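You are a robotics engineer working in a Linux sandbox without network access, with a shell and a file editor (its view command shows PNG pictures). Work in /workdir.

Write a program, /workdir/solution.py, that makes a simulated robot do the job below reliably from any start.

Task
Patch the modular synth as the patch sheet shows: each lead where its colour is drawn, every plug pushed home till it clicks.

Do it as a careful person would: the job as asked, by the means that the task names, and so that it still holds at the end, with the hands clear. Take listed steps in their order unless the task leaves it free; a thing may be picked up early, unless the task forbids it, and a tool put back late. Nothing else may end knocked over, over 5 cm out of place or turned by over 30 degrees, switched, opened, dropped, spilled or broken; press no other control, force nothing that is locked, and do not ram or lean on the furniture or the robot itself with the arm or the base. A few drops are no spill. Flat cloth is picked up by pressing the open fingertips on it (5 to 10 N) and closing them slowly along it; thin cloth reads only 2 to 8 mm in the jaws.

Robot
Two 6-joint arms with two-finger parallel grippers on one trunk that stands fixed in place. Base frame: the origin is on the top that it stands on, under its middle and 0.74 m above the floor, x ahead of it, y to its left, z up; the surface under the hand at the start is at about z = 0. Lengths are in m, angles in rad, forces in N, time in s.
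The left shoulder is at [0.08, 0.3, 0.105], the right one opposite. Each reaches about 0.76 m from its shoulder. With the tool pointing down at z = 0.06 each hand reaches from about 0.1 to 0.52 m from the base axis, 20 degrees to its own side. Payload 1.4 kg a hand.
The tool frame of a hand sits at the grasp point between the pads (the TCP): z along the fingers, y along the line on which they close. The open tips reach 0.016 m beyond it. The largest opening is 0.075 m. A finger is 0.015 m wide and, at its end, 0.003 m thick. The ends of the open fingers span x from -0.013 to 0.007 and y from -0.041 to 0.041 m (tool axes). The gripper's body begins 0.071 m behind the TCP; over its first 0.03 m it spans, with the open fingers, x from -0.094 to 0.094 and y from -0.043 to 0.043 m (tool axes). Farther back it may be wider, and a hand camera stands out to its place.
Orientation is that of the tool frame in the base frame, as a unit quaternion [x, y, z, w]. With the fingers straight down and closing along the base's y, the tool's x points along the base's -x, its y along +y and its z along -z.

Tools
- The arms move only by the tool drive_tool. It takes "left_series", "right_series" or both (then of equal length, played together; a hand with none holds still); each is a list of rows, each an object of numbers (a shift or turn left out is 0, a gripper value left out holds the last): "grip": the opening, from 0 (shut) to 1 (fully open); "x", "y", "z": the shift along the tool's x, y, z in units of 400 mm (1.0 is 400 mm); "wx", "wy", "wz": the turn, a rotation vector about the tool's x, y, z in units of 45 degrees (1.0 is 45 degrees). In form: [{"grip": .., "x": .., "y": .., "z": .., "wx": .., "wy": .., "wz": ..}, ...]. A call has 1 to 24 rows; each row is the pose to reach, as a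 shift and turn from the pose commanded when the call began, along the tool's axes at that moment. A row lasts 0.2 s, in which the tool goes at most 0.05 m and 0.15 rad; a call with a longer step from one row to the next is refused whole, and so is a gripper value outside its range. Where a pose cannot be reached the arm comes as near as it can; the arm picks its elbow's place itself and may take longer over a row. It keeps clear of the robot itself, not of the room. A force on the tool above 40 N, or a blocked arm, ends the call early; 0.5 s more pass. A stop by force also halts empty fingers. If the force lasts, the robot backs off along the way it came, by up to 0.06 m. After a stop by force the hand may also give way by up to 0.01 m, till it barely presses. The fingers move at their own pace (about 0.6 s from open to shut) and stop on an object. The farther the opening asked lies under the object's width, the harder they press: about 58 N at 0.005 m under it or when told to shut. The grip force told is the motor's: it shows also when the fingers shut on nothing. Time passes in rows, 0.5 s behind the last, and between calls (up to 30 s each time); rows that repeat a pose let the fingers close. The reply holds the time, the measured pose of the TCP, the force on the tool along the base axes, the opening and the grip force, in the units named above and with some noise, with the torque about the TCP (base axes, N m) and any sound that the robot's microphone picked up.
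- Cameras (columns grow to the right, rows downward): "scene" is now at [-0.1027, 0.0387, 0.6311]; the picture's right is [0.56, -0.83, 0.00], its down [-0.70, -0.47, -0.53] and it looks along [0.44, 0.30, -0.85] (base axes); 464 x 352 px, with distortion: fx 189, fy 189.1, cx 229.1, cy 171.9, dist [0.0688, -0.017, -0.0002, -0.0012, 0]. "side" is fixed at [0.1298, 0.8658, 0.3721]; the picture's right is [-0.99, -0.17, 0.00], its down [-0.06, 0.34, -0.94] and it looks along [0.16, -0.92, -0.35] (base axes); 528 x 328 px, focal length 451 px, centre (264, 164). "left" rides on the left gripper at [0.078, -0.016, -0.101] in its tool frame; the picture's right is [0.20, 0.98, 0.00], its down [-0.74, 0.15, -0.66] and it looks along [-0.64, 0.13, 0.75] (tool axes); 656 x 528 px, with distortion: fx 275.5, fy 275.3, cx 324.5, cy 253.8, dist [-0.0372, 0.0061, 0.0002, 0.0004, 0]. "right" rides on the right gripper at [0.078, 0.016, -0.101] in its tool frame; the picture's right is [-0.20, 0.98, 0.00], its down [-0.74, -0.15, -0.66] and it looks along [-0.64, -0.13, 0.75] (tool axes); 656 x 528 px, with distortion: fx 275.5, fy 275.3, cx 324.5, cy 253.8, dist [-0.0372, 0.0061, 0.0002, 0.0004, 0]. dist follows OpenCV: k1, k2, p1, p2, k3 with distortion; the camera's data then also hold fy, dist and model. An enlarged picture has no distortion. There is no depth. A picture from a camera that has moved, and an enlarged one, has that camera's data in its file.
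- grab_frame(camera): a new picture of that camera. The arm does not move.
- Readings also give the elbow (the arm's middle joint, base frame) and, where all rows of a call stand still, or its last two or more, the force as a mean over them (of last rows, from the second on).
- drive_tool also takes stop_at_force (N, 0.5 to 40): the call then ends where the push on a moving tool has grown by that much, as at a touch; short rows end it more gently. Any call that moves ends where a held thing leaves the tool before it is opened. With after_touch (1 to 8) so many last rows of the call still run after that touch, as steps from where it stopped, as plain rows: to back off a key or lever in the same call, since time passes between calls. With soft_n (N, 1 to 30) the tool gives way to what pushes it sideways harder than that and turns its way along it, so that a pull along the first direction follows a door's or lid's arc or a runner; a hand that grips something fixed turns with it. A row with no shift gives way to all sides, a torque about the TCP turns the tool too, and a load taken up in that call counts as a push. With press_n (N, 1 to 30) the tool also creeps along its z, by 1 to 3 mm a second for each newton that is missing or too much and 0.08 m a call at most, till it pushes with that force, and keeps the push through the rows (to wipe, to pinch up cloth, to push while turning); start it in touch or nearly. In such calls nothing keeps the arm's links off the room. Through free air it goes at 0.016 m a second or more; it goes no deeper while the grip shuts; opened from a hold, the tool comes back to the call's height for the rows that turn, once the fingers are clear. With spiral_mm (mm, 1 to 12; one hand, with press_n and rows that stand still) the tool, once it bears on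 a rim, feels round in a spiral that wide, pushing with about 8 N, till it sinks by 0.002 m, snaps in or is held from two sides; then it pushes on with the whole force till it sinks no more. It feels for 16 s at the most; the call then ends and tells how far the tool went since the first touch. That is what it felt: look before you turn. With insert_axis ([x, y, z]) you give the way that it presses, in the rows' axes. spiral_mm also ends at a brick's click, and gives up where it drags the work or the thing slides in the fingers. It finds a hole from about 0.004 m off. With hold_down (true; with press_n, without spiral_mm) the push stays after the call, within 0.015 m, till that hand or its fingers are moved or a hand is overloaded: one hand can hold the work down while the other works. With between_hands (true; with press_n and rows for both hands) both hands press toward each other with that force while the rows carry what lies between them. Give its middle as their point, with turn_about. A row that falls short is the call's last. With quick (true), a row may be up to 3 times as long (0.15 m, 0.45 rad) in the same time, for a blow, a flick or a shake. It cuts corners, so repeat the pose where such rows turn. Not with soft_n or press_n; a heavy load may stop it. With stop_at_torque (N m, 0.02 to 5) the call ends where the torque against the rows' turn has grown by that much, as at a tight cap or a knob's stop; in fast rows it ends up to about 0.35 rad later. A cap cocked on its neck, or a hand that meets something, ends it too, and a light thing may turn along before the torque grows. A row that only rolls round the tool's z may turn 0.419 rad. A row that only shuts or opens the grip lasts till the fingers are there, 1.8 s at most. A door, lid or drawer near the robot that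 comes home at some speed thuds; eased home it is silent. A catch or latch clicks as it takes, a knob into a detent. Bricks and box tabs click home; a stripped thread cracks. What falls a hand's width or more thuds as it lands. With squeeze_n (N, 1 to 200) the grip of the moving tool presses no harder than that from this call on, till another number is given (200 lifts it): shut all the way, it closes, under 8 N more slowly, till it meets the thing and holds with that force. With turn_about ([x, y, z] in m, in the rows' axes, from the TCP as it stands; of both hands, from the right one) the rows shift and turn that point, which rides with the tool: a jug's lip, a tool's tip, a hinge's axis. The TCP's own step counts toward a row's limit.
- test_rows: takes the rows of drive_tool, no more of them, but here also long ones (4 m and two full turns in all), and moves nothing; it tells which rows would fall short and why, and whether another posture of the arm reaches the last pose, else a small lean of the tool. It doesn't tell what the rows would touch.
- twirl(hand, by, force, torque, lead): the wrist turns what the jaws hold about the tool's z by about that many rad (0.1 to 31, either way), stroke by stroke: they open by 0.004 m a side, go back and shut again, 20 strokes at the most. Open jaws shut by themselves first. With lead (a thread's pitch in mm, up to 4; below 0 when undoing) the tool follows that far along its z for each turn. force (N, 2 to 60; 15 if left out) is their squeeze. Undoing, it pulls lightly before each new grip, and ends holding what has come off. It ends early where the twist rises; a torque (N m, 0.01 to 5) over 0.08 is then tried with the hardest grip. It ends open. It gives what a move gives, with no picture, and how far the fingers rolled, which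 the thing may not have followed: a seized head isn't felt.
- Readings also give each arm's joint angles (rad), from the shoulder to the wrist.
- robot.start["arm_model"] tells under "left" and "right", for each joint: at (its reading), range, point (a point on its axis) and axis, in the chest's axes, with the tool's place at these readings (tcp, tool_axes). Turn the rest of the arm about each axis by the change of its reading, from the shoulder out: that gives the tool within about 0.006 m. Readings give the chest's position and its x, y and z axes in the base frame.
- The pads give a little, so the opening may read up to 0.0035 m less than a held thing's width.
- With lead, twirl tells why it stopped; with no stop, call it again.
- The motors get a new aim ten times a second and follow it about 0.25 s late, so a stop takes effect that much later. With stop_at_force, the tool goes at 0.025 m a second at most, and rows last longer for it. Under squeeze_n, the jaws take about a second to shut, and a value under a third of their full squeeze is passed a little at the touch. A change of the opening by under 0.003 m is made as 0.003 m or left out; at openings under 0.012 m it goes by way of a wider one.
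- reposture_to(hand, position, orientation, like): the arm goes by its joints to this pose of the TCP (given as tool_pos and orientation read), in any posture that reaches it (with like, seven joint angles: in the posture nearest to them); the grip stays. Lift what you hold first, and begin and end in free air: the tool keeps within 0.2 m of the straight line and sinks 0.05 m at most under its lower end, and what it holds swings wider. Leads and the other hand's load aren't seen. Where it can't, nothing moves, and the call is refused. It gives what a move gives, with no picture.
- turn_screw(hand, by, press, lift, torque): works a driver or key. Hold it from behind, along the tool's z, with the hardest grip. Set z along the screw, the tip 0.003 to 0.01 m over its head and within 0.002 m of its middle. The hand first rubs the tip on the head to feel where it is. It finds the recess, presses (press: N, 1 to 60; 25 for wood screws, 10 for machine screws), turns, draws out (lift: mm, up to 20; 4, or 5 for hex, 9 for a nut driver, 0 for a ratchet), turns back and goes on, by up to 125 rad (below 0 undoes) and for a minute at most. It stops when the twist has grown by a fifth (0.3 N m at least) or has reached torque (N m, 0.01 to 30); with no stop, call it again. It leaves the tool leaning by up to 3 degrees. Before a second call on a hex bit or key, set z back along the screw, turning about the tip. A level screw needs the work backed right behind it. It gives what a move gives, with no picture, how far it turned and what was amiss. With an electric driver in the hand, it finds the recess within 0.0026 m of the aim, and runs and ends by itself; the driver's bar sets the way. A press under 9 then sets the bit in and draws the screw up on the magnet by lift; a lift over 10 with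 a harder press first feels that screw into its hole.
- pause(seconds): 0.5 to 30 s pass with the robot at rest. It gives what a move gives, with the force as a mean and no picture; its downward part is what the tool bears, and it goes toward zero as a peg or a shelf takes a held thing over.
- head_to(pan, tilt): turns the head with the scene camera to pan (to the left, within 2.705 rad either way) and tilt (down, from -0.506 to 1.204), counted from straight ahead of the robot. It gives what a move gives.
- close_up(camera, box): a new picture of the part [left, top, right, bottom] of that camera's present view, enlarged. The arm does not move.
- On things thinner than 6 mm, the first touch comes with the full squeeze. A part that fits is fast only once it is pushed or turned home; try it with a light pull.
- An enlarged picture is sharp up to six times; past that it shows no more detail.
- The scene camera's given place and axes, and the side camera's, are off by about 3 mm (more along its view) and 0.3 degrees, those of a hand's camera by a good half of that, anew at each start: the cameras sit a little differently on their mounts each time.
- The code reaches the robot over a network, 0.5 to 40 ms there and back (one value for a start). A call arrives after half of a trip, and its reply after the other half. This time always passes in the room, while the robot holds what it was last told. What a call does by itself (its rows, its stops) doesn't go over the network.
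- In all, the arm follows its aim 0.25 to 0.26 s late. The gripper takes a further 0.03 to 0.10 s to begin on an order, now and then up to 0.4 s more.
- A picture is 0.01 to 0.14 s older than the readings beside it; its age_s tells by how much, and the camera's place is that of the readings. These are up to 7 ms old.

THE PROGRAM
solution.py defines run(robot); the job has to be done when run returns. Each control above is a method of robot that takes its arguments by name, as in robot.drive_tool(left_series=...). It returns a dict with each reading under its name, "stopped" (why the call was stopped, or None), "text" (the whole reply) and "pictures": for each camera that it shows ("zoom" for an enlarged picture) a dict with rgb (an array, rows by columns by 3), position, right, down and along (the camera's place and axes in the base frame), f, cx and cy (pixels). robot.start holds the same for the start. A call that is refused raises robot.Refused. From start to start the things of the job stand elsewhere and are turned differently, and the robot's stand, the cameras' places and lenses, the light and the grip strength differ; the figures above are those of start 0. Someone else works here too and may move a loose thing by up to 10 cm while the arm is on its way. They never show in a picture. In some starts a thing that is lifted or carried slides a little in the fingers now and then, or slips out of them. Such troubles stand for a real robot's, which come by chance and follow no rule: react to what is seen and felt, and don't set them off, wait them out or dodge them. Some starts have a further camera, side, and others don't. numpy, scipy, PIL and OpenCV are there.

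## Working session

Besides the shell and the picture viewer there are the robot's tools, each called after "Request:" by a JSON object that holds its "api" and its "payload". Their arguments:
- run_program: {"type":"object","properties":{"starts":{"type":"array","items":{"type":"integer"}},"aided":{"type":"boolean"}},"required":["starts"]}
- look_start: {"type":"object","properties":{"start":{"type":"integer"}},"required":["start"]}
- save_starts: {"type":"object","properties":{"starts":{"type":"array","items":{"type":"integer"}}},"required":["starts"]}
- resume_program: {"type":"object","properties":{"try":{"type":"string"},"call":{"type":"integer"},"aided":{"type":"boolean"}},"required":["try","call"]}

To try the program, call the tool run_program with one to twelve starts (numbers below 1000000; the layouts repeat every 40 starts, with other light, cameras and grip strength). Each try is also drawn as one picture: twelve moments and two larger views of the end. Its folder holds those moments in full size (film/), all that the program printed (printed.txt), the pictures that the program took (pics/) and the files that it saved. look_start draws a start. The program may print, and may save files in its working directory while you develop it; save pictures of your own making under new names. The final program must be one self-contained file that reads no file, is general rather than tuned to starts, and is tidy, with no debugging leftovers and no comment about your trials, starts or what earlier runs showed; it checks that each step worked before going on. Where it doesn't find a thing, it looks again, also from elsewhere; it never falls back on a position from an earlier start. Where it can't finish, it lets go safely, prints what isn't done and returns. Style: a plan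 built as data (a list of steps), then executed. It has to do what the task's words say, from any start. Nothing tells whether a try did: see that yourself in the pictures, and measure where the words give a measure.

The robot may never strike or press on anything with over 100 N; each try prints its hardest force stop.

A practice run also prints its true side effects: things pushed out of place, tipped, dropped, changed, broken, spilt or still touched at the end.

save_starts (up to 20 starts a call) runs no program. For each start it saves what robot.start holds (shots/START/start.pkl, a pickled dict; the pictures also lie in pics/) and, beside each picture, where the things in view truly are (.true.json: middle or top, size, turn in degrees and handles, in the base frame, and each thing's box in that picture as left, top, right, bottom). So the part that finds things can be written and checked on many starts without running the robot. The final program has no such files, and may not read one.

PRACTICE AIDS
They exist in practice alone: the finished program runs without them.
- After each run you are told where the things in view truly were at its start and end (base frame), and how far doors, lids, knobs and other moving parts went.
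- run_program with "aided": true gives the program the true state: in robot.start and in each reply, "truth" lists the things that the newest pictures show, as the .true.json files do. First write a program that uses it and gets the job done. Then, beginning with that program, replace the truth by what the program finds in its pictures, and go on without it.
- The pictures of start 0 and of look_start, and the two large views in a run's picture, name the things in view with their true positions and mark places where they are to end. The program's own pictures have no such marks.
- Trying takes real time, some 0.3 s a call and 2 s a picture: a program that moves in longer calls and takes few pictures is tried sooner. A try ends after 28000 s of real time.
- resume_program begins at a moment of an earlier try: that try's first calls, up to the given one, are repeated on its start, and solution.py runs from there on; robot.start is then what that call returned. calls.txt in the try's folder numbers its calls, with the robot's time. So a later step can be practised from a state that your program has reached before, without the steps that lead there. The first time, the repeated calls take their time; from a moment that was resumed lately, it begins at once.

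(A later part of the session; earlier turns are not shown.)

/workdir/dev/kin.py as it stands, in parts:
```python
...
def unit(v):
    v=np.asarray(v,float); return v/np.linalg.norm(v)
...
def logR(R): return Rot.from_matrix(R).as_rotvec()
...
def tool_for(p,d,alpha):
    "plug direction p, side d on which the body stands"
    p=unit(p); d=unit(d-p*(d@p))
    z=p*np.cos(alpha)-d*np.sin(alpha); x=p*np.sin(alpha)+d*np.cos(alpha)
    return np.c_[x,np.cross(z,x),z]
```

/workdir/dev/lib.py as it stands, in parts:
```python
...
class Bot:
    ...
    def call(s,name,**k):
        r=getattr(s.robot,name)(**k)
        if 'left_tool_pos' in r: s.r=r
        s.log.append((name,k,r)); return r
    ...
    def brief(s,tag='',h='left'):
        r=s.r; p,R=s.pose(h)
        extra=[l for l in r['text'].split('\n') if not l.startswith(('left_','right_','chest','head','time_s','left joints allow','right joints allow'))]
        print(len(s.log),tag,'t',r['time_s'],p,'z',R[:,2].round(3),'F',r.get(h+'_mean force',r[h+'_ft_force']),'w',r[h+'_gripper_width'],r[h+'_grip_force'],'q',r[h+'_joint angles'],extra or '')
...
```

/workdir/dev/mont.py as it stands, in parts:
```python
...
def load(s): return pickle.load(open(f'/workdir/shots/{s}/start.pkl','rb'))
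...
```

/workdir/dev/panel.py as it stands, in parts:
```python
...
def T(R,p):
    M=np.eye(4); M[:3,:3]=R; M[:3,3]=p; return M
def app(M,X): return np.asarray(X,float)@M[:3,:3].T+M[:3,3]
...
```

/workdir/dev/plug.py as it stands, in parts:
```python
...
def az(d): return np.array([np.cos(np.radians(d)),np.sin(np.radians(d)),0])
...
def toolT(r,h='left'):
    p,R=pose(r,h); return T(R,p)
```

```bash
cd /workdir; cat > dev/arm.py <<'EOF'
from plug import *
inv=np.linalg.inv
UP=np.array([0,0,1.])
def between(A,B,t,pivot=np.zeros(3)):
    R=A[:3,:3]@rv(logR(A[:3,:3].T@B[:3,:3])*t)
    return T(R,app(A,pivot)*(1-t)+app(B,pivot)*t-R@pivot)
def gap(A,B): return np.linalg.norm(A[:3,3]-B[:3,3]),np.linalg.norm(logR(A[:3,:3].T@B[:3,:3]))
BAND=np.array([8.,12,16,23,14,13])*1e-3
SAG=np.array([0.,-1,-3,-3,0,0])*1e-3
class Arm:
    def __init__(s,bot,start,hand='left'):
        s.b=bot; s.h=hand; s.K=Kin(start,hand); s.forget()
    def forget(s): s.aim=s.q()+SAG; s.known=np.zeros(6,bool)
    def pose(s): return toolT(s.b.r,s.h)
    def q(s):
        M=s.pose(); return s.K.ik(M[:3,3],M[:3,:3],np.array(s.b.r[s.h+'_joint angles'])[s.K.idx])[0]
    def fk(s,q):
        p,R=s.K.fk(q); return T(R,p)
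    def ik(s,M):
        best=(None,-9)
        for q0 in (s.K.at,s.K.at+[0,-0.5,0.7,-1.5,0,0]):
            q,e,m=s.K.ik(M[:3,3],M[:3,:3],q0)
            if e<1e-3 and m.min()>best[1]: best=(q,m.min())
        return best
    def send(s,aims,grip=None,hold=1,**k):
        poses=[s.fk(s.aim)]
        for q in aims:
            A,B=poses[-1],s.fk(q); d,a=gap(A,B); n=int(max(d/0.045,a/0.13))+1
            poses+=[between(A,B,i/n) for i in range(1,n+1)]
        poses+=poses[-1:]*hold
        for i in range(0,len(poses)-1,24):
            rows=[]
            for B in poses[i+1:i+25]:
                D=inv(poses[i])@B; r=dict(zip(('x','y','z','wx','wy','wz'),map(float,np.r_[D[:3,3]/0.4,logR(D[:3,:3])/(np.pi/4)])))
                if grip is not None: r['grip']=float(grip/0.075)
                rows.append(r)
            r=s.b.call('drive_tool',**{s.h+'_series':rows},**k)
            if r['stopped']: break
        s.aim=aims[-1]
        if r['stopped'] or 'press_n' in k or 'out of reach' in r['text']: s.forget()
        return r
    def follow(s,path,free=True,tag='',**k):
        q=q0=s.q(); u=np.clip(s.aim-q-SAG,-BAND,BAND); aims=[]
        for q1 in path:
            u=np.clip(u+10*(q1-q),-BAND,BAND); q=q1; aims.append(q+u+SAG)
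        r=s.send(aims,**k); now=s.q()
        if free and not r['stopped']:
            moved=~s.known&((now-q0)*u>BAND**2)
            s.aim=np.where(moved,now+SAG+u,s.aim); s.known|=moved
        E=s.pose(); B=s.fk(q); print('   err',((E[:3,3]-B[:3,3])*1000).round(1),'u',((s.aim-now)*1000).round(0),end=' '); s.b.brief(tag,s.h)
        return r
    def move(s,B,pivot=np.zeros(3),step=0.02,astep=0.09,**k):
        A=s.pose(); d,a=gap(A,B); n=min(18,int(max(d/step,a/astep))+1); path=[s.q()]
        for i in range(1,n+1):
            M=between(A,B,i/n,pivot); path.append(s.K.ik(M[:3,3],M[:3,:3],path[-1])[0])
        return s.follow(path[1:],**k)
    def travel(s,B,**k):
        q0=s.q(); q1,m=s.ik(B); d,a=gap(s.pose(),B); n=int(max(d/0.03,a/0.1,abs(q1-q0).max()/0.12))+1
        return s.follow([q0+(q1-q0)*i/n for i in range(1,n+1)],**k)
    def shift(s,d,**k): return s.move(T(np.eye(3),d)@s.pose(),**k)
    def grip(s,w,n=1,**k):
        r=s.b.call('drive_tool',**{s.h+'_series':[dict(grip=w/0.075)]*n},**k); s.b.brief(f'grip {w} {k}',s.h); return r
def at(R,p,pivot=G): return T(R,np.array(p)-R@pivot)
def tool(z,x):
    z=unit(z); x=unit(x-z*(x@z)); return np.c_[x,np.cross(z,x),z]
def holding(d,w,alpha):
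    "tool axes that hold a plug pointing along d at alpha, the hand leaning to side w"
    return tool_for(d,w*np.sign(alpha),np.radians(alpha))
EOF
cat > dev/k4.py <<'EOF'
from arm import *
from mont import load
st=load(0); b=Bot(type('R',(),dict(start=st))); L=Arm(b,st); R=Arm(b,st,'right')
for M in ([0.30,0.08,0.14],[0.31,0.07,0.14],[0.32,0.07,0.15]):
    M=np.array(M); print(M)
    for a1 in (-90,-100,-110,-120):
      for lean in (30,45):
        d=az(a1); o=np.cross(UP,d); c,s_=np.cos(np.radians(lean)),np.sin(np.radians(lean)); w=UP*c-o*s_
        print('  ',a1,lean,[round(L.ik(at(holding(d,w,a),M-d*0.017))[1],2) for a in (-50,-65,60,90,120)],'R',round(R.ik(at(tool(-d,-np.cross(w,d)),M+d*0.008))[1],2),np.cross(w,d).round(2))
EOF
cd dev; python3 k4.py | sed 's/np.float64//g'
```

```text
[0.3  0.08 0.14]
   -90 30 [(0.74), (0.86), (0.13), (-0.24), (-0.78)] R 0.43 [0.87 0.   0.5 ]
   -90 45 [(0.52), (0.68), (0.16), (-0.28), (-1.03)] R 0.46 [0.71 0.   0.71]
   -100 30 [(0.78), (0.85), (0.36), (0.01), (-0.54)] R 0.39 [ 0.85 -0.15  0.5 ]
   -100 45 [(0.54), (0.64), (0.37), (-0.0), (-0.72)] R 0.43 [ 0.7  -0.12  0.71]
   -110 30 [(0.63), (0.79), (0.58), (0.24), (-0.27)] R 0.36 [ 0.81 -0.3   0.5 ]
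   -110 45 [(0.59), (0.63), (0.58), (0.24), (-0.37)] R 0.41 [ 0.66 -0.24  0.71]
   -120 30 [(0.36), (0.57), (0.73), (0.46), (0.01)] R 0.35 [ 0.75 -0.43  0.5 ]
   -120 45 [(0.36), (0.57), (0.72), (0.46), (-0.02)] R 0.4 [ 0.61 -0.35  0.71]
[0.31 0.07 0.14]
   -90 30 [(0.77), (0.88), (0.11), (-0.24), (-0.77)] R 0.43 [0.87 0.   0.5 ]
   -90 45 [(0.55), (0.71), (0.14), (-0.27), (-1.0)] R 0.46 [0.71 0.   0.71]
   -100 30 [(0.81), (0.87), (0.33), (0.0), (-0.52)] R 0.39 [ 0.85 -0.15  0.5 ]
   -100 45 [(0.57), (0.67), (0.34), (0.0), (-0.69)] R 0.43 [ 0.7  -0.12  0.71]
   -110 30 [(0.65), (0.79), (0.55), (0.23), (-0.25)] R 0.36 [ 0.81 -0.3   0.5 ]
   -110 45 [(0.61), (0.66), (0.55), (0.24), (-0.34)] R 0.41 [ 0.66 -0.24  0.71]
   -120 30 [(0.38), (0.58), (0.75), (0.45), (0.02)] R 0.35 [ 0.75 -0.43  0.5 ]
   -120 45 [(0.39), (0.58), (0.75), (0.45), (-0.0)] R 0.4 [ 0.61 -0.35  0.71]
[0.32 0.07 0.15]
   -90 30 [(0.83), (0.85), (0.12), (-0.21), (-0.73)] R 0.49 [0.87 0.   0.5 ]
   -90 45 [(0.6), (0.76), (0.16), (-0.23), (-0.95)] R 0.52 [0.71 0.   0.71]
   -100 30 [(0.86), (0.84), (0.34), (0.03), (-0.48)] R 0.45 [ 0.85 -0.15  0.5 ]
   -100 45 [(0.62), (0.72), (0.36), (0.03), (-0.64)] R 0.49 [ 0.7  -0.12  0.71]
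   -110 30 [(0.63), (0.77), (0.56), (0.26), (-0.21)] R 0.42 [ 0.81 -0.3   0.5 ]
   -110 45 [(0.62), (0.72), (0.56), (0.26), (-0.29)] R 0.47 [ 0.66 -0.24  0.71]
   -120 30 [(0.36), (0.56), (0.71), (0.47), (0.06)] R 0.41 [ 0.75 -0.43  0.5 ]
   -120 45 [(0.37), (0.55), (0.77), (0.47), (0.04)] R 0.45 [ 0.61 -0.35  0.71]
```

```bash
cd /workdir; ls; ls dev runs; cat dev/kin.py dev/lib.py dev/arm.py
```

```text
dev
pics
runs
shots
solution.py
start0
dev:
__pycache__
arm.py
c1.py
c2.py
c3.py
c4.py
c5.py
c6.py
c7.py
k1.py
k2.py
k3.py
k4.py
kin.py
lay.py
lib.py
mont.py
panel.py
pics.py
plug.py
show.py
v

runs:
003_start0
004_start0
005_start0
006_start0
007_start0
008_start0
009_start0
010_start0
010_start1
011_start0
012_start0
013_start0
014_start0
015_start0
016_start0
017_start0
018_start0
import numpy as np
from scipy.spatial.transform import Rotation as Rot
def unit(v):
    v=np.asarray(v,float); return v/np.linalg.norm(v)
def rv(v): return Rot.from_rotvec(v).as_matrix()
def logR(R): return Rot.from_matrix(R).as_rotvec()
class Kin:
    def __init__(s,start,hand):
        m=start['arm_model'][hand]; s.idx=[0,1,3,4,5,6]
        s.at=np.array(m['at'])[s.idx]; s.lim=np.array(m['range'])[s.idx]
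        c=np.array(start['chest position'])
        s.pt=np.array(m['point'])[s.idx]+c; s.ax=np.array([unit(m['axis'][i]) for i in s.idx])
        s.tcp=np.array(m['tcp'])+c; s.R0=Rot.from_matrix(np.array(m['tool_axes']).T).as_matrix()
    def fk(s,q,full=False):
        R=np.eye(3); t=np.zeros(3); P=[];A=[]
        for i in range(6):
            P.append(R@s.pt[i]+t); A.append(R@s.ax[i])
            Ri=rv(s.ax[i]*(q[i]-s.at[i])); t=t+R@(s.pt[i]-Ri@s.pt[i]); R=R@Ri
        p=R@s.tcp+t
        if full: return p,R@s.R0,np.array(P),np.array(A)
        return p,R@s.R0
    def ik(s,p,R,q0=None,clip=False):
        q=np.array(s.at if q0 is None else q0,float)
        for it in range(60):
            pp,RR,P,A=s.fk(q,True)
            e=np.r_[p-pp,0.2*logR(R@RR.T)]
            if np.linalg.norm(e)<1e-5: break
            J=np.r_[np.cross(A,pp-P).T,0.2*A.T]
            dq=J.T@np.linalg.solve(J@J.T+1e-5*np.eye(6),e)
            q=q+dq*min(1,0.4/np.abs(dq).max())
            if clip: q=np.clip(q,s.lim[:,0],s.lim[:,1])
        q[5]=(q[5]+np.pi)%(2*np.pi)-np.pi
        m=np.minimum(q-s.lim[:,0],s.lim[:,1]-q)
        return q,np.linalg.norm(e),m
def tool_for(p,d,alpha):
    "plug direction p, side d on which the body stands"
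    p=unit(p); d=unit(d-p*(d@p))
    z=p*np.cos(alpha)-d*np.sin(alpha); x=p*np.sin(alpha)+d*np.cos(alpha)
    return np.c_[x,np.cross(z,x),z]
import numpy as np, pickle, cv2
from scipy.spatial.transform import Rotation as Rot
from kin import *
np.set_printoptions(precision=4,suppress=True,linewidth=160)
DOWN=np.diag([-1.,1,-1])
def Rz(d): return rv([0,0,np.radians(d)])
def Ry(d): return rv([0,np.radians(d),0])
def Rx(d): return rv([np.radians(d),0,0])
def pose(r,h): return np.array(r[h+'_tool_pos']), Rot.from_quat(r[h+'_orientation']).as_matrix()
def camR(p): 
    return Rot.from_matrix(np.c_[p['right'],p['down'],p['along']]).as_matrix()
def proj(p,X):
    d=(np.asarray(X,float)-p['position'])@camR(p)
    x=d[...,:2]/d[...,2:]
    if 'dist' in p:
        k=p['dist']; r2=(x**2).sum(-1,keepdims=True); a,b=x[...,:1],x[...,1:]
        x=x*(1+k[0]*r2+k[1]*r2**2)+np.concatenate([2*k[2]*a*b+k[3]*(r2+2*a*a),k[2]*(r2+2*b*b)+2*k[3]*a*b],-1)
    return x*[p['f'],p.get('fy',p['f'])]+[p['cx'],p['cy']]
def rays(p,uv):
    uv=np.asarray(uv,float); K=np.array([[p['f'],0,p['cx']],[0,p.get('fy',p['f']),p['cy']],[0,0,1]])
    x=cv2.undistortPoints(uv.reshape(-1,1,2),K,np.asarray(p.get('dist',np.zeros(5)),float)).reshape(uv.shape)
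    return np.concatenate([x,np.ones(x.shape[:-1]+(1,))],-1)@camR(p).T
def onz(p,uv,z):
    d=rays(p,uv); return p['position']+d*((z-p['position'][2])/d[...,2:])
class Bot:
    def __init__(s,robot):
        s.robot=robot; s.r=robot.start; s.log=[]; s.pics={}
    def call(s,name,**k):
        r=getattr(s.robot,name)(**k)
        if 'left_tool_pos' in r: s.r=r
        s.log.append((name,k,r)); return r
    def dump(s): pickle.dump(s.log,open('log.pkl','wb'))
    def pose(s,h='left'): return pose(s.r,h)
    def brief(s,tag='',h='left'):
        r=s.r; p,R=s.pose(h)
        extra=[l for l in r['text'].split('\n') if not l.startswith(('left_','right_','chest','head','time_s','left joints allow','right joints allow'))]
        print(len(s.log),tag,'t',r['time_s'],p,'z',R[:,2].round(3),'F',r.get(h+'_mean force',r[h+'_ft_force']),'w',r[h+'_gripper_width'],r[h+'_grip_force'],'q',r[h+'_joint angles'],extra or '')
    def rows(s,d,w,step=0.03,astep=0.13,grip=None,hold=2):
        n=max(1,int(np.ceil(max(np.linalg.norm(d)/step,np.linalg.norm(w)/astep))))
        n=min(n,24-hold)
        rows=[dict(zip(('x','y','z','wx','wy','wz'),map(float,np.r_[d/0.4,w/(np.pi/4)]*i/n))) for i in range(1,n+1)]
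        if grip is not None:
            for x in rows: x['grip']=float(grip/0.075)
        return rows+rows[-1:]*hold
    def goto(s,p,R,h='left',grip=None,step=0.03,astep=0.13,hold=2,tag='',**k):
        p0,R0=s.pose(h)
        s.call('drive_tool',**{h+'_series':s.rows(R0.T@(np.array(p)-p0),logR(R0.T@R),step,astep,grip,hold)},**k); s.brief(tag,h)
    def shift(s,d,w=(0,0,0),h='left',**k):
        p0,R0=s.pose(h); s.goto(p0+np.array(d),rv(w)@R0,h,**k)
    def grab(s,c):
        s.pics[c]=s.call('grab_frame',camera=c)['pictures'][c]; return s.pics[c]
    def zoom(s,c,box): return s.call('close_up',camera=c,box=[int(round(b)) for b in box])['pictures']['zoom']
    def zoom_at(s,c,X,wm,p=None):
        p=p or s.pics[c]; u=proj(p,X); w=wm*p['f']/((np.array(X)-p['position'])@p['along'])
        H,W=p['rgb'].shape[:2]; hh=w*H/W
        u=np.clip(u,[w,hh],[W-w,H-hh])
        return s.zoom(c,[u[0]-w,u[1]-hh,u[0]+w,u[1]+hh])
from plug import *
inv=np.linalg.inv
UP=np.array([0,0,1.])
def between(A,B,t,pivot=np.zeros(3)):
    R=A[:3,:3]@rv(logR(A[:3,:3].T@B[:3,:3])*t)
    return T(R,app(A,pivot)*(1-t)+app(B,pivot)*t-R@pivot)
def gap(A,B): return np.linalg.norm(A[:3,3]-B[:3,3]),np.linalg.norm(logR(A[:3,:3].T@B[:3,:3]))
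BAND=np.array([8.,12,16,23,14,13])*1e-3
SAG=np.array([0.,-1,-3,-3,0,0])*1e-3
class Arm:
    def __init__(s,bot,start,hand='left'):
        s.b=bot; s.h=hand; s.K=Kin(start,hand); s.forget()
    def forget(s): s.aim=s.q()+SAG; s.known=np.zeros(6,bool)
    def pose(s): return toolT(s.b.r,s.h)
    def q(s):
        M=s.pose(); return s.K.ik(M[:3,3],M[:3,:3],np.array(s.b.r[s.h+'_joint angles'])[s.K.idx])[0]
    def fk(s,q):
        p,R=s.K.fk(q); return T(R,p)
    def ik(s,M):
        best=(None,-9)
        for q0 in (s.K.at,s.K.at+[0,-0.5,0.7,-1.5,0,0]):
            q,e,m=s.K.ik(M[:3,3],M[:3,:3],q0)
            if e<1e-3 and m.min()>best[1]: best=(q,m.min())
        return best
    def send(s,aims,grip=None,hold=1,**k):
        poses=[s.fk(s.aim)]
        for q in aims:
            A,B=poses[-1],s.fk(q); d,a=gap(A,B); n=int(max(d/0.045,a/0.13))+1
            poses+=[between(A,B,i/n) for i in range(1,n+1)]
        poses+=poses[-1:]*hold
        for i in range(0,len(poses)-1,24):
            rows=[]
            for B in poses[i+1:i+25]:
                D=inv(poses[i])@B; r=dict(zip(('x','y','z','wx','wy','wz'),map(float,np.r_[D[:3,3]/0.4,logR(D[:3,:3])/(np.pi/4)])))
                if grip is not None: r['grip']=float(grip/0.075)
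                rows.append(r)
            r=s.b.call('drive_tool',**{s.h+'_series':rows},**k)
            if r['stopped']: break
        s.aim=aims[-1]
        if r['stopped'] or 'press_n' in k or 'out of reach' in r['text']: s.forget()
        return r
    def follow(s,path,free=True,tag='',**k):
        q=q0=s.q(); u=np.clip(s.aim-q-SAG,-BAND,BAND); aims=[]
        for q1 in path:
            u=np.clip(u+10*(q1-q),-BAND,BAND); q=q1; aims.append(q+u+SAG)
        r=s.send(aims,**k); now=s.q()
        if free and not r['stopped']:
            moved=~s.known&((now-q0)*u>BAND**2)
            s.aim=np.where(moved,now+SAG+u,s.aim); s.known|=moved
        E=s.pose(); B=s.fk(q); print('   err',((E[:3,3]-B[:3,3])*1000).round(1),'u',((s.aim-now)*1000).round(0),end=' '); s.b.brief(tag,s.h)
        return r
    def move(s,B,pivot=np.zeros(3),step=0.02,astep=0.09,**k):
        A=s.pose(); d,a=gap(A,B); n=min(18,int(max(d/step,a/astep))+1); path=[s.q()]
        for i in range(1,n+1):
            M=between(A,B,i/n,pivot); path.append(s.K.ik(M[:3,3],M[:3,:3],path[-1])[0])
        return s.follow(path[1:],**k)
    def travel(s,B,**k):
        q0=s.q(); q1,m=s.ik(B); d,a=gap(s.pose(),B); n=int(max(d/0.03,a/0.1,abs(q1-q0).max()/0.12))+1
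        return s.follow([q0+(q1-q0)*i/n for i in range(1,n+1)],**k)
    def shift(s,d,**k): return s.move(T(np.eye(3),d)@s.pose(),**k)
    def grip(s,w,n=1,**k):
        r=s.b.call('drive_tool',**{s.h+'_series':[dict(grip=w/0.075)]*n},**k); s.b.brief(f'grip {w} {k}',s.h); return r
def at(R,p,pivot=G): return T(R,np.array(p)-R@pivot)
def tool(z,x):
    z=unit(z); x=unit(x-z*(x@z)); return np.c_[x,np.cross(z,x),z]
def holding(d,w,alpha):
    "tool axes that hold a plug pointing along d at alpha, the hand leaning to side w"
    return tool_for(d,w*np.sign(alpha),np.radians(alpha))
```

```bash
cd /workdir; cat dev/panel.py dev/plug.py dev/mont.py dev/pics.py dev/show.py; cat solution.py
```

```text
from lib import *
from scipy import ndimage as ndi
MM=1e-3
JACKS={'sequencer pitch':(-123,-6),'oscillator pitch':(-67,-6),'filter cutoff':(11,-6),'wobbler sine':(67,-6),
 'sequencer gate':(-101,-42),'oscillator sub':(-69.5,-42),'oscillator pulse':(-42.5,-42),'filter in':(-13.5,-42),
 'filter out':(13.5,-42),'wobbler ramp':(56,-42),'output in':(112,-42)}
SCREWS=[(m+du,v) for m in range(-112,113,56) for du in (-21,21) for v in (-61,61)]
def is_dark(u): return (abs(u)>28)&(abs(u)<84)
def panel_edges():
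    E=[]
    for u in (-84,-28,28,84):
        for v in np.arange(-60,61,3.): s=1 if is_dark(u-1) else -1; E.append((u+0.4*s,v,s,0,1.0,-1))
    for u in np.arange(-136,137,3.):
        if not is_dark(u) and min(abs(abs(u)-28),abs(abs(u)-84))>2: E+= [(u,-64,0,1,0.5,-2),(u,64,0,-1,0.5,-3)]
    for k,(c,r,n) in enumerate([(c,5.7,16) for c in JACKS.values()]+[(c,2.3,8) for c in SCREWS]):
        s=-1 if is_dark(c[0]) else 1
        for a in np.arange(n)*2*np.pi/n: E.append((c[0]+r*np.cos(a),c[1]+r*np.sin(a),s*np.cos(a),s*np.sin(a),1.0,k))
    return np.array(E)
EDGES=panel_edges()
def T(R,p):
    M=np.eye(4); M[:3,:3]=R; M[:3,3]=p; return M
def app(M,X): return np.asarray(X,float)@M[:3,:3].T+M[:3,3]
def step(x): return T(rv(x[3:]),x[:3])
def flat(uv): 
    uv=np.asarray(uv,float); return np.concatenate([uv*MM,np.zeros(uv.shape[:-1]+(1,))],-1)
def sample(img,uv,border=0):
    uv=uv.astype(np.float32)
    return cv2.remap(img,uv[...,0],uv[...,1],cv2.INTER_LINEAR,borderValue=border)
def template(s):
    u,v=np.meshgrid(np.arange(-146,146,s)+s/2,np.arange(70,-70,-s)-s/2)
    t=np.where(is_dark(u)|(abs(u)>140)|(abs(v)>64),0.15,1.0)
    for c in JACKS.values(): t[np.hypot(u-c[0],v-c[1])<5.7]=0.7
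    for m in range(-112,113,56): t[np.hypot(u-m,v-32)<9]=0.1
    return t.astype(np.float32)
def coarse(p,M,reach=45,s=2.0,turns=(-6,-3,0,3,6),scales=(0.92,1,1.08)):
    g=cv2.GaussianBlur(np.log(p['rgb'].astype(np.float32).mean(2)+12),(0,0),0.8)
    t=template(s); best=(-9,)
    def grad(a): 
        a=cv2.GaussianBlur(a,(0,0),1.0); return cv2.Sobel(a,-1,1,0)/8,cv2.Sobel(a,-1,0,1)/8
    tx,ty=grad(t); n=int(reach/s)
    u,v=np.meshgrid(np.arange(-146-n*s,146+n*s,s)+s/2,np.arange(70+n*s,-70-n*s,-s)-s/2)
    for a in turns:
      for k in scales:
        Ma=M@T(Rz(a),0); uv=proj(p,app(Ma,flat(np.dstack([u,v])*k)))
        gx,gy=grad(sample(g,uv,np.nan)); m=np.hypot(gx,gy)+0.06
        c=sum(cv2.matchTemplate(np.nan_to_num(x/m),y,cv2.TM_CCORR) for x,y in ((gx,tx),(gy,ty)))/np.hypot(tx,ty).sum()
        _,sc,_,(i,j)=cv2.minMaxLoc(c)
        if sc>best[0]:
            B=Ma@T(np.eye(3),flat([(i-n)*s*k,-(j-n)*s*k])); B[:3,3]=p['position']+(B[:3,3]-p['position'])/k
            best=(sc,B)
    return best[1],best[0]
def refine(p,M,spans=(7,5,3,2,1.2,1.0),dbg=False,E=None):
    E=EDGES if E is None else E
    rgb=p['rgb'].astype(np.float32); g=cv2.GaussianBlur(rgb.mean(2),(0,0),0.6)
    X=flat(E[:,:2]); N=flat(E[:,2:4])
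    for span in spans:
        t=np.linspace(-span,span,41); dt=t[1]-t[0]
        uv=proj(p,app(M,X[:,None]+N[:,None]*t[None,:,None]))
        prof=sample(g,uv,np.nan); d=np.gradient(ndi.gaussian_filter1d(prof,0.3/dt,axis=1,mode='nearest'),axis=1)/dt
        ok=~np.isnan(d).any(1); d=np.nan_to_num(d); rel=d/(np.nan_to_num(prof).mean(1,keepdims=True)+20)
        i=np.clip((d*np.exp(-0.5*(t/span)**2)).argmax(1),1,39); r=np.arange(len(i))
        a,b,c=d[r,i-1],d[r,i],d[r,i+1]
        ok&=(b>=a)&(b>=c)&(rel[r,i]>0.04)
        off=t[i]+dt*np.clip(0.5*(a-c)/np.minimum(a-2*b+c,-1e-6),-1,1)
        hit=proj(p,app(M,X+N*off[:,None])); tan=proj(p,app(M,X+N*off[:,None]+np.cross(N,[0,0,1])*0.3))-hit
        nrm=np.c_[tan[:,1],-tan[:,0]]/np.linalg.norm(tan,axis=1,keepdims=True)
        px=np.linalg.norm(uv[:,-1]-uv[:,0],axis=1)/(2*span)
        f=lambda M_:((proj(p,app(M_,X))-hit)*nrm).sum(1)/np.median(px[ok])
        for it in range(6):
            e=f(M); J=np.stack([(f(M@step(np.eye(6)[k]*1e-5))-e)/1e-5 for k in range(6)],1)
            w=ok*E[:,4]*np.minimum(rel[r,i]/0.15,1)/(1+(e/(span*0.25))**2)**2
            M=M@step(-np.linalg.solve(J.T@(J*w[:,None])+np.diag([1e3]*3+[10]*3),J.T@(w*e)))
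    e=f(M); good=ok&(abs(e)<0.4)
    if dbg: return M,good,hit,off
    return M,good
def synth_guess(x,y,yaw): 
    U=Rz(yaw)@np.array([0,-1.,0]); V=Rz(yaw)@unit([1,0,1])
    return T(np.c_[U,V,np.cross(U,V)],[x,y,0.0754])
def camT(p): return T(camR(p),p['position'])
from panel import *
def balanced(rgb):
    f=rgb.astype(np.float32)+4
    g=f[::4,::4].reshape(-1,3); l=np.log(g/g[:,1:2]); 
    c=np.array([0.03,0,-0.35])
    for r in (0.3,0.2,0.15):
        m=(np.linalg.norm(l-c,axis=1)<r)&(g[:,1]>35)&(g.max(1)<250)
        if m.sum()>30: c=np.median(l[m],0)
    return f/np.exp(c).astype(np.float32)
def tint(p,colour):
    f=balanced(p['rgb']); r,g,b=cv2.split(cv2.GaussianBlur(f,(0,0),0.7)); top=np.maximum(np.maximum(r,g),b)+12
    if colour=='red': s=(r-np.maximum(g,b))/top/0.68
    elif colour=='green': s=(g-np.maximum(r,b))/top/0.52
    elif colour=='blue': s=(b-np.maximum(r,g*0.9))/top/0.6
    else: s=(g-b-2*np.maximum(0,0.7*r-g)-2*np.maximum(0,g-r))/top/0.5
    return np.clip(s,0,1.2)
def ring(z,r,n=48):
    a=np.arange(n)*2*np.pi/n; return np.c_[r*np.cos(a),r*np.sin(a),np.full(n,z)]*MM
BODY=np.vstack([ring(0,5.2),ring(-0.8,5.95),ring(-25.2,5.95),ring(-26,5.2)])
TAPER=np.vstack([ring(-26,4.1),ring(-36,2.6)])
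PIN=np.vstack([ring(0,1.75),ring(12.5,1.75),ring(14,0.6)])
def frame(p,z):
    z=unit(z); x=unit(np.cross([0.3,0.9,0.2] if abs(z[1])<0.8 else [1,0,0],z)); return T(np.c_[x,np.cross(z,x),z],p)
def outline(p,M,n=140):
    parts=[]
    for P in (BODY,TAPER):
        uv=proj(p,app(M,P)).astype(np.float32); i=cv2.convexHull(uv,returnPoints=False)[:,0]; parts.append((P[i],uv[i]))
    X=[];N=[];K=[]
    gap=cv2.arcLength(parts[0][1],True)/n
    for k,(P,uv) in enumerate(parts):
        e=np.roll(uv,-1,0)-uv; L=np.linalg.norm(e,axis=1); c=np.r_[0,np.cumsum(L)]
        s=np.arange(0,c[-1]-1e-3,gap); j=np.searchsorted(c,s,side='right')-1
        x=P[j]+(np.roll(P,-1,0)-P)[j]*((s-c[j])/L[j])[:,None]
        nr=np.c_[e[j,1],-e[j,0]]/L[j,None]; q=proj(p,app(M,x))
        keep=np.array([cv2.pointPolygonTest(parts[1-k][1],tuple(map(float,a)),True)<-gap for a in q])&(x[:,2]>-35*MM)
        X.append(x[keep]);N.append(nr[keep])
    return np.vstack(X),np.vstack(N)
def fit_plug(p,score,M,spans=(4,3,2,1.2,0.8,0.6),prior=None,dbg=False):
    rgb=cv2.GaussianBlur(p['rgb'].astype(np.float32),(0,0),0.7)
    for span in spans:
        X,N=outline(p,M); px=p['f']*MM/((M[:3,3]-p['position'])@p['along'])
        half=max(span*px,2.5); t=np.linspace(-half,half,41); dt=t[1]-t[0]
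        q=proj(p,app(M,X)); line=q[:,None]+N[:,None]*t[None,:,None]
        s=sample(score,line,np.nan); ok=~np.isnan(s).any(1); s=np.clip(np.nan_to_num(s),0,1)
        k=max(1,int(round(max(1.5,0.3*px)/dt))); sp=np.pad(s,((0,0),(k,k)),mode='edge'); drop=sp[:,:-2*k]-sp[:,2*k:]
        i=(ndi.gaussian_filter1d(drop,k/2,axis=1)*np.exp(-0.5*(t/half)**2)).argmax(1); r=np.arange(len(i))
        ok&=(drop[r,i]>0.25)&(i>0)&(i<40)
        g=(np.gradient(sample(rgb,line),axis=1)**2).sum(2)*(abs(t[None]-t[i][:,None])<=max(2,0.25*px))
        off=(g**2@t)/((g**2).sum(1)+1e-9)
        hit=q+N*off[:,None]
        def f(M_):
            e=((proj(p,app(M_,X))-hit)*N).sum(1)/px
            return np.r_[e,prior(M_)] if prior else e
        for it in range(5):
            e=f(M); J=np.stack([(f(M@step(np.eye(6)[k]*1e-5))-e)/1e-5 for k in range(5)],1)
            w=np.ones(len(e)); w[:len(X)]=ok/(1+(e[:len(X)]/(0.3*span))**2)**2
            M=M@step(np.r_[-np.linalg.solve(J.T@(J*w[:,None])+np.diag([3e3]*3+[3]*2),J.T@(w*e)),0])
    e=f(M)[:len(X)]; good=ok&(abs(e)<0.3)
    if dbg: return M,good,hit,e
    return M,good.mean()
def draw_plug(im,p,M,col=(255,0,255)):
    for P in (BODY,TAPER,PIN):
        cv2.polylines(im,[(cv2.convexHull(proj(p,app(M,P)).astype(np.float32))*16).astype(np.int32)],True,col,1,cv2.LINE_AA,4)
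def gr(p,th):
    p=unit([p[0],p[1],0]); th=np.radians(th); ez=np.array([0,0,1.])
    z=p*np.sin(th)-ez*np.cos(th); x=-(p*np.cos(th)+ez*np.sin(th))
    return np.c_[x,np.cross(z,x),z]
def az(d): return np.array([np.cos(np.radians(d)),np.sin(np.radians(d)),0])
G=np.array([0.002,0,0.012])
def held(z,Tt,colour,alphas=np.arange(-100,101,6),dbg=False):
    "plug pose in the tool frame"
    sc=tint(z,colour); s1=np.clip(sc/0.6,0,1); best=[]
    pts=np.array([(x,y,zz) for zz in np.arange(-24,0,3.) for x,y in ((0,0),(4,0),(-4,0),(0,4),(0,-4))]+[(0,0,-29),(0,0,-33)])*MM
    out=np.array([(x,0,zz) for zz in (-22,-12,-3) for x in ()]+[(0,0,0)])*MM
    small=cv2.resize(s1,None,fx=0.25,fy=0.25,interpolation=cv2.INTER_AREA)-0.5
    for a in alphas:
        d=np.array([np.sin(np.radians(a)),0,np.cos(np.radians(a))])
        for s in np.arange(4,28,2.):
          for k in (-6,-4,-2,0,2,4,6):
           for y in (-0.001,0.001):
            M=Tt@frame(G+[0,y,0]+d*s*MM+np.cross(d,[0,1,0])*k*MM,d); m=np.zeros(small.shape,np.uint8)
            for P in (BODY[::4],TAPER[::4]): cv2.fillConvexPoly(m,cv2.convexHull((proj(z,app(M,P))*4).astype(np.int32)),1,8,4)
            best.append((float((small*m).sum()),a,s,k,M))
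    best.sort(key=lambda t:-t[0]); res=[]
    Ti=np.linalg.inv(Tt)
    def prior(M):
        H=Ti@M; d=G-H[:3,3]; return np.array([H[1,2]/0.02*0.3,(d[1])/0.001*0.1,np.cross(d,H[:3,2])[1]/0.003*0.2])
    seen=[]
    for c in best:
        if all(abs(c[1]-a)>10 for a in seen):
            seen.append(c[1]); M,g=fit_plug(z,sc,c[4],spans=(3,2,1.2,0.8,0.6,0.6),prior=prior); res.append((g,M))
            if len(seen)==3: break
    g,M=max(res,key=lambda t:t[0]); H=Ti@M
    print('held: fit',round(g,2),[round(r[0],2) for r in res],'alpha',np.degrees(np.arctan2(H[0,2],H[2,2])).round(1),'yaw',np.degrees(H[1,2]).round(1),'shoulder',(H[:3,3]*1000).round(1),'tip',(app(H,[0,0,0.014])*1000).round(1))
    return H
def toolT(r,h='left'):
    p,R=pose(r,h); return T(R,p)
import pickle, numpy as np, cv2, sys
def load(s): return pickle.load(open(f'/workdir/shots/{s}/start.pkl','rb'))
def mont(imgs, cols, size=None, labels=None):
    out=[]
    for i,im in enumerate(imgs):
        if size: 
            s=min(size[0]/im.shape[1], size[1]/im.shape[0])
            im=cv2.resize(im,None,fx=s,fy=s,interpolation=cv2.INTER_CUBIC if s>1 else cv2.INTER_AREA)
            c=np.zeros((size[1],size[0],3),np.uint8); c[:im.shape[0],:im.shape[1]]=im[:size[1],:size[0]]; im=c
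        else: im=im.copy()
        if labels: cv2.putText(im,str(labels[i]),(5,20),cv2.FONT_HERSHEY_SIMPLEX,0.6,(255,0,255),2)
        out.append(im)
    while len(out)%cols: out.append(np.zeros_like(out[0]))
    return np.vstack([np.hstack(out[i:i+cols]) for i in range(0,len(out),cols)])
def save(p,im): cv2.imwrite(p,cv2.cvtColor(im,cv2.COLOR_RGB2BGR))
if __name__=='__main__':
    for k in range(0,40,12):
        ss=list(range(k,min(40,k+12)))
        save(f'/workdir/dev/v/scene_{k}.png',mont([load(s)['pictures']['scene']['rgb'] for s in ss],4,(464,352),ss))
    for s in range(40):
        d=load(s); print(s,{c:(p['rgb'].shape[:2],p['f']) for c,p in d['pictures'].items()}, d['head pan, tilt'], d['left_tool_pos'], d['right_tool_pos'], d['chest position'])
import json,glob,cv2,numpy as np,pickle
def rundir(r): return sorted(glob.glob(f'/workdir/runs/{int(r):03d}_*'))[0]
def pic(r,name):
    d=rundir(r); f=glob.glob(f'{d}/pics/{name}*.json'); f=[x for x in f if 'true' not in x][0]
    p=json.load(open(f)); p={k:(np.array(v) if isinstance(v,list) else v) for k,v in p.items()}
    p['rgb']=cv2.imread(f[:-5]+'.png')[:,:,::-1].copy(); return p
def log(r): return pickle.load(open(rundir(r)+'/log.pkl','rb'))
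import sys,glob
from mont import *
# show.py run pattern cols w h [start end]
run,pat,cols,w,h=sys.argv[1],sys.argv[2],int(sys.argv[3]),int(sys.argv[4]),int(sys.argv[5])
d=glob.glob(f'/workdir/runs/{run}*')[0]
fs=sorted(sum([glob.glob(f'{d}/{p}') for p in pat.split(',')],[]))
fs=[f for f in fs if not f.endswith('.json')]
if len(sys.argv)>6: fs=fs[int(sys.argv[6]):int(sys.argv[7])]
save('/workdir/dev/v/a.png',mont([cv2.imread(f)[:,:,::-1] for f in fs],cols,(w,h),[f.split('/')[-1][:-4] for f in fs]))
print(len(fs))
import sys; sys.path.insert(0,'/workdir/dev')
from arm import *
from mont import load
def run(robot):
    b=Bot(robot); st=load(0); a=Arm(b,st); a.aim=a.q()+np.array([-11,13,14,-28,-16,-15])*1e-3
    b.grab('side')
    def fit():
        p=b.grab('left'); M,sc=coarse(p,synth_guess(0.431,0.143,0.9)); M,good=refine(p,M)
        S=M@inv(synth_guess(0,0,0)); print('   G in synth',(app(inv(S)@a.pose(),G)*1000).round(1),round(good.mean(),2))
        b.zoom('left',[250,135,400,256]); b.zoom_at('side',[0.39,0.248,0.06],0.1)
        return S
    S=fit()
    for th,x,z in ((20,-82,20),(20,-66,25),(20,-61,28),(20,-57,31),(38,-59,34),(45,-85,45)):
        a.move(S@at(gr(az(0),th),[x*MM,0.105,z*MM]),pivot=G,step=0.003,astep=0.03,hold=3,free=False); S=fit()
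    b.dump()
```

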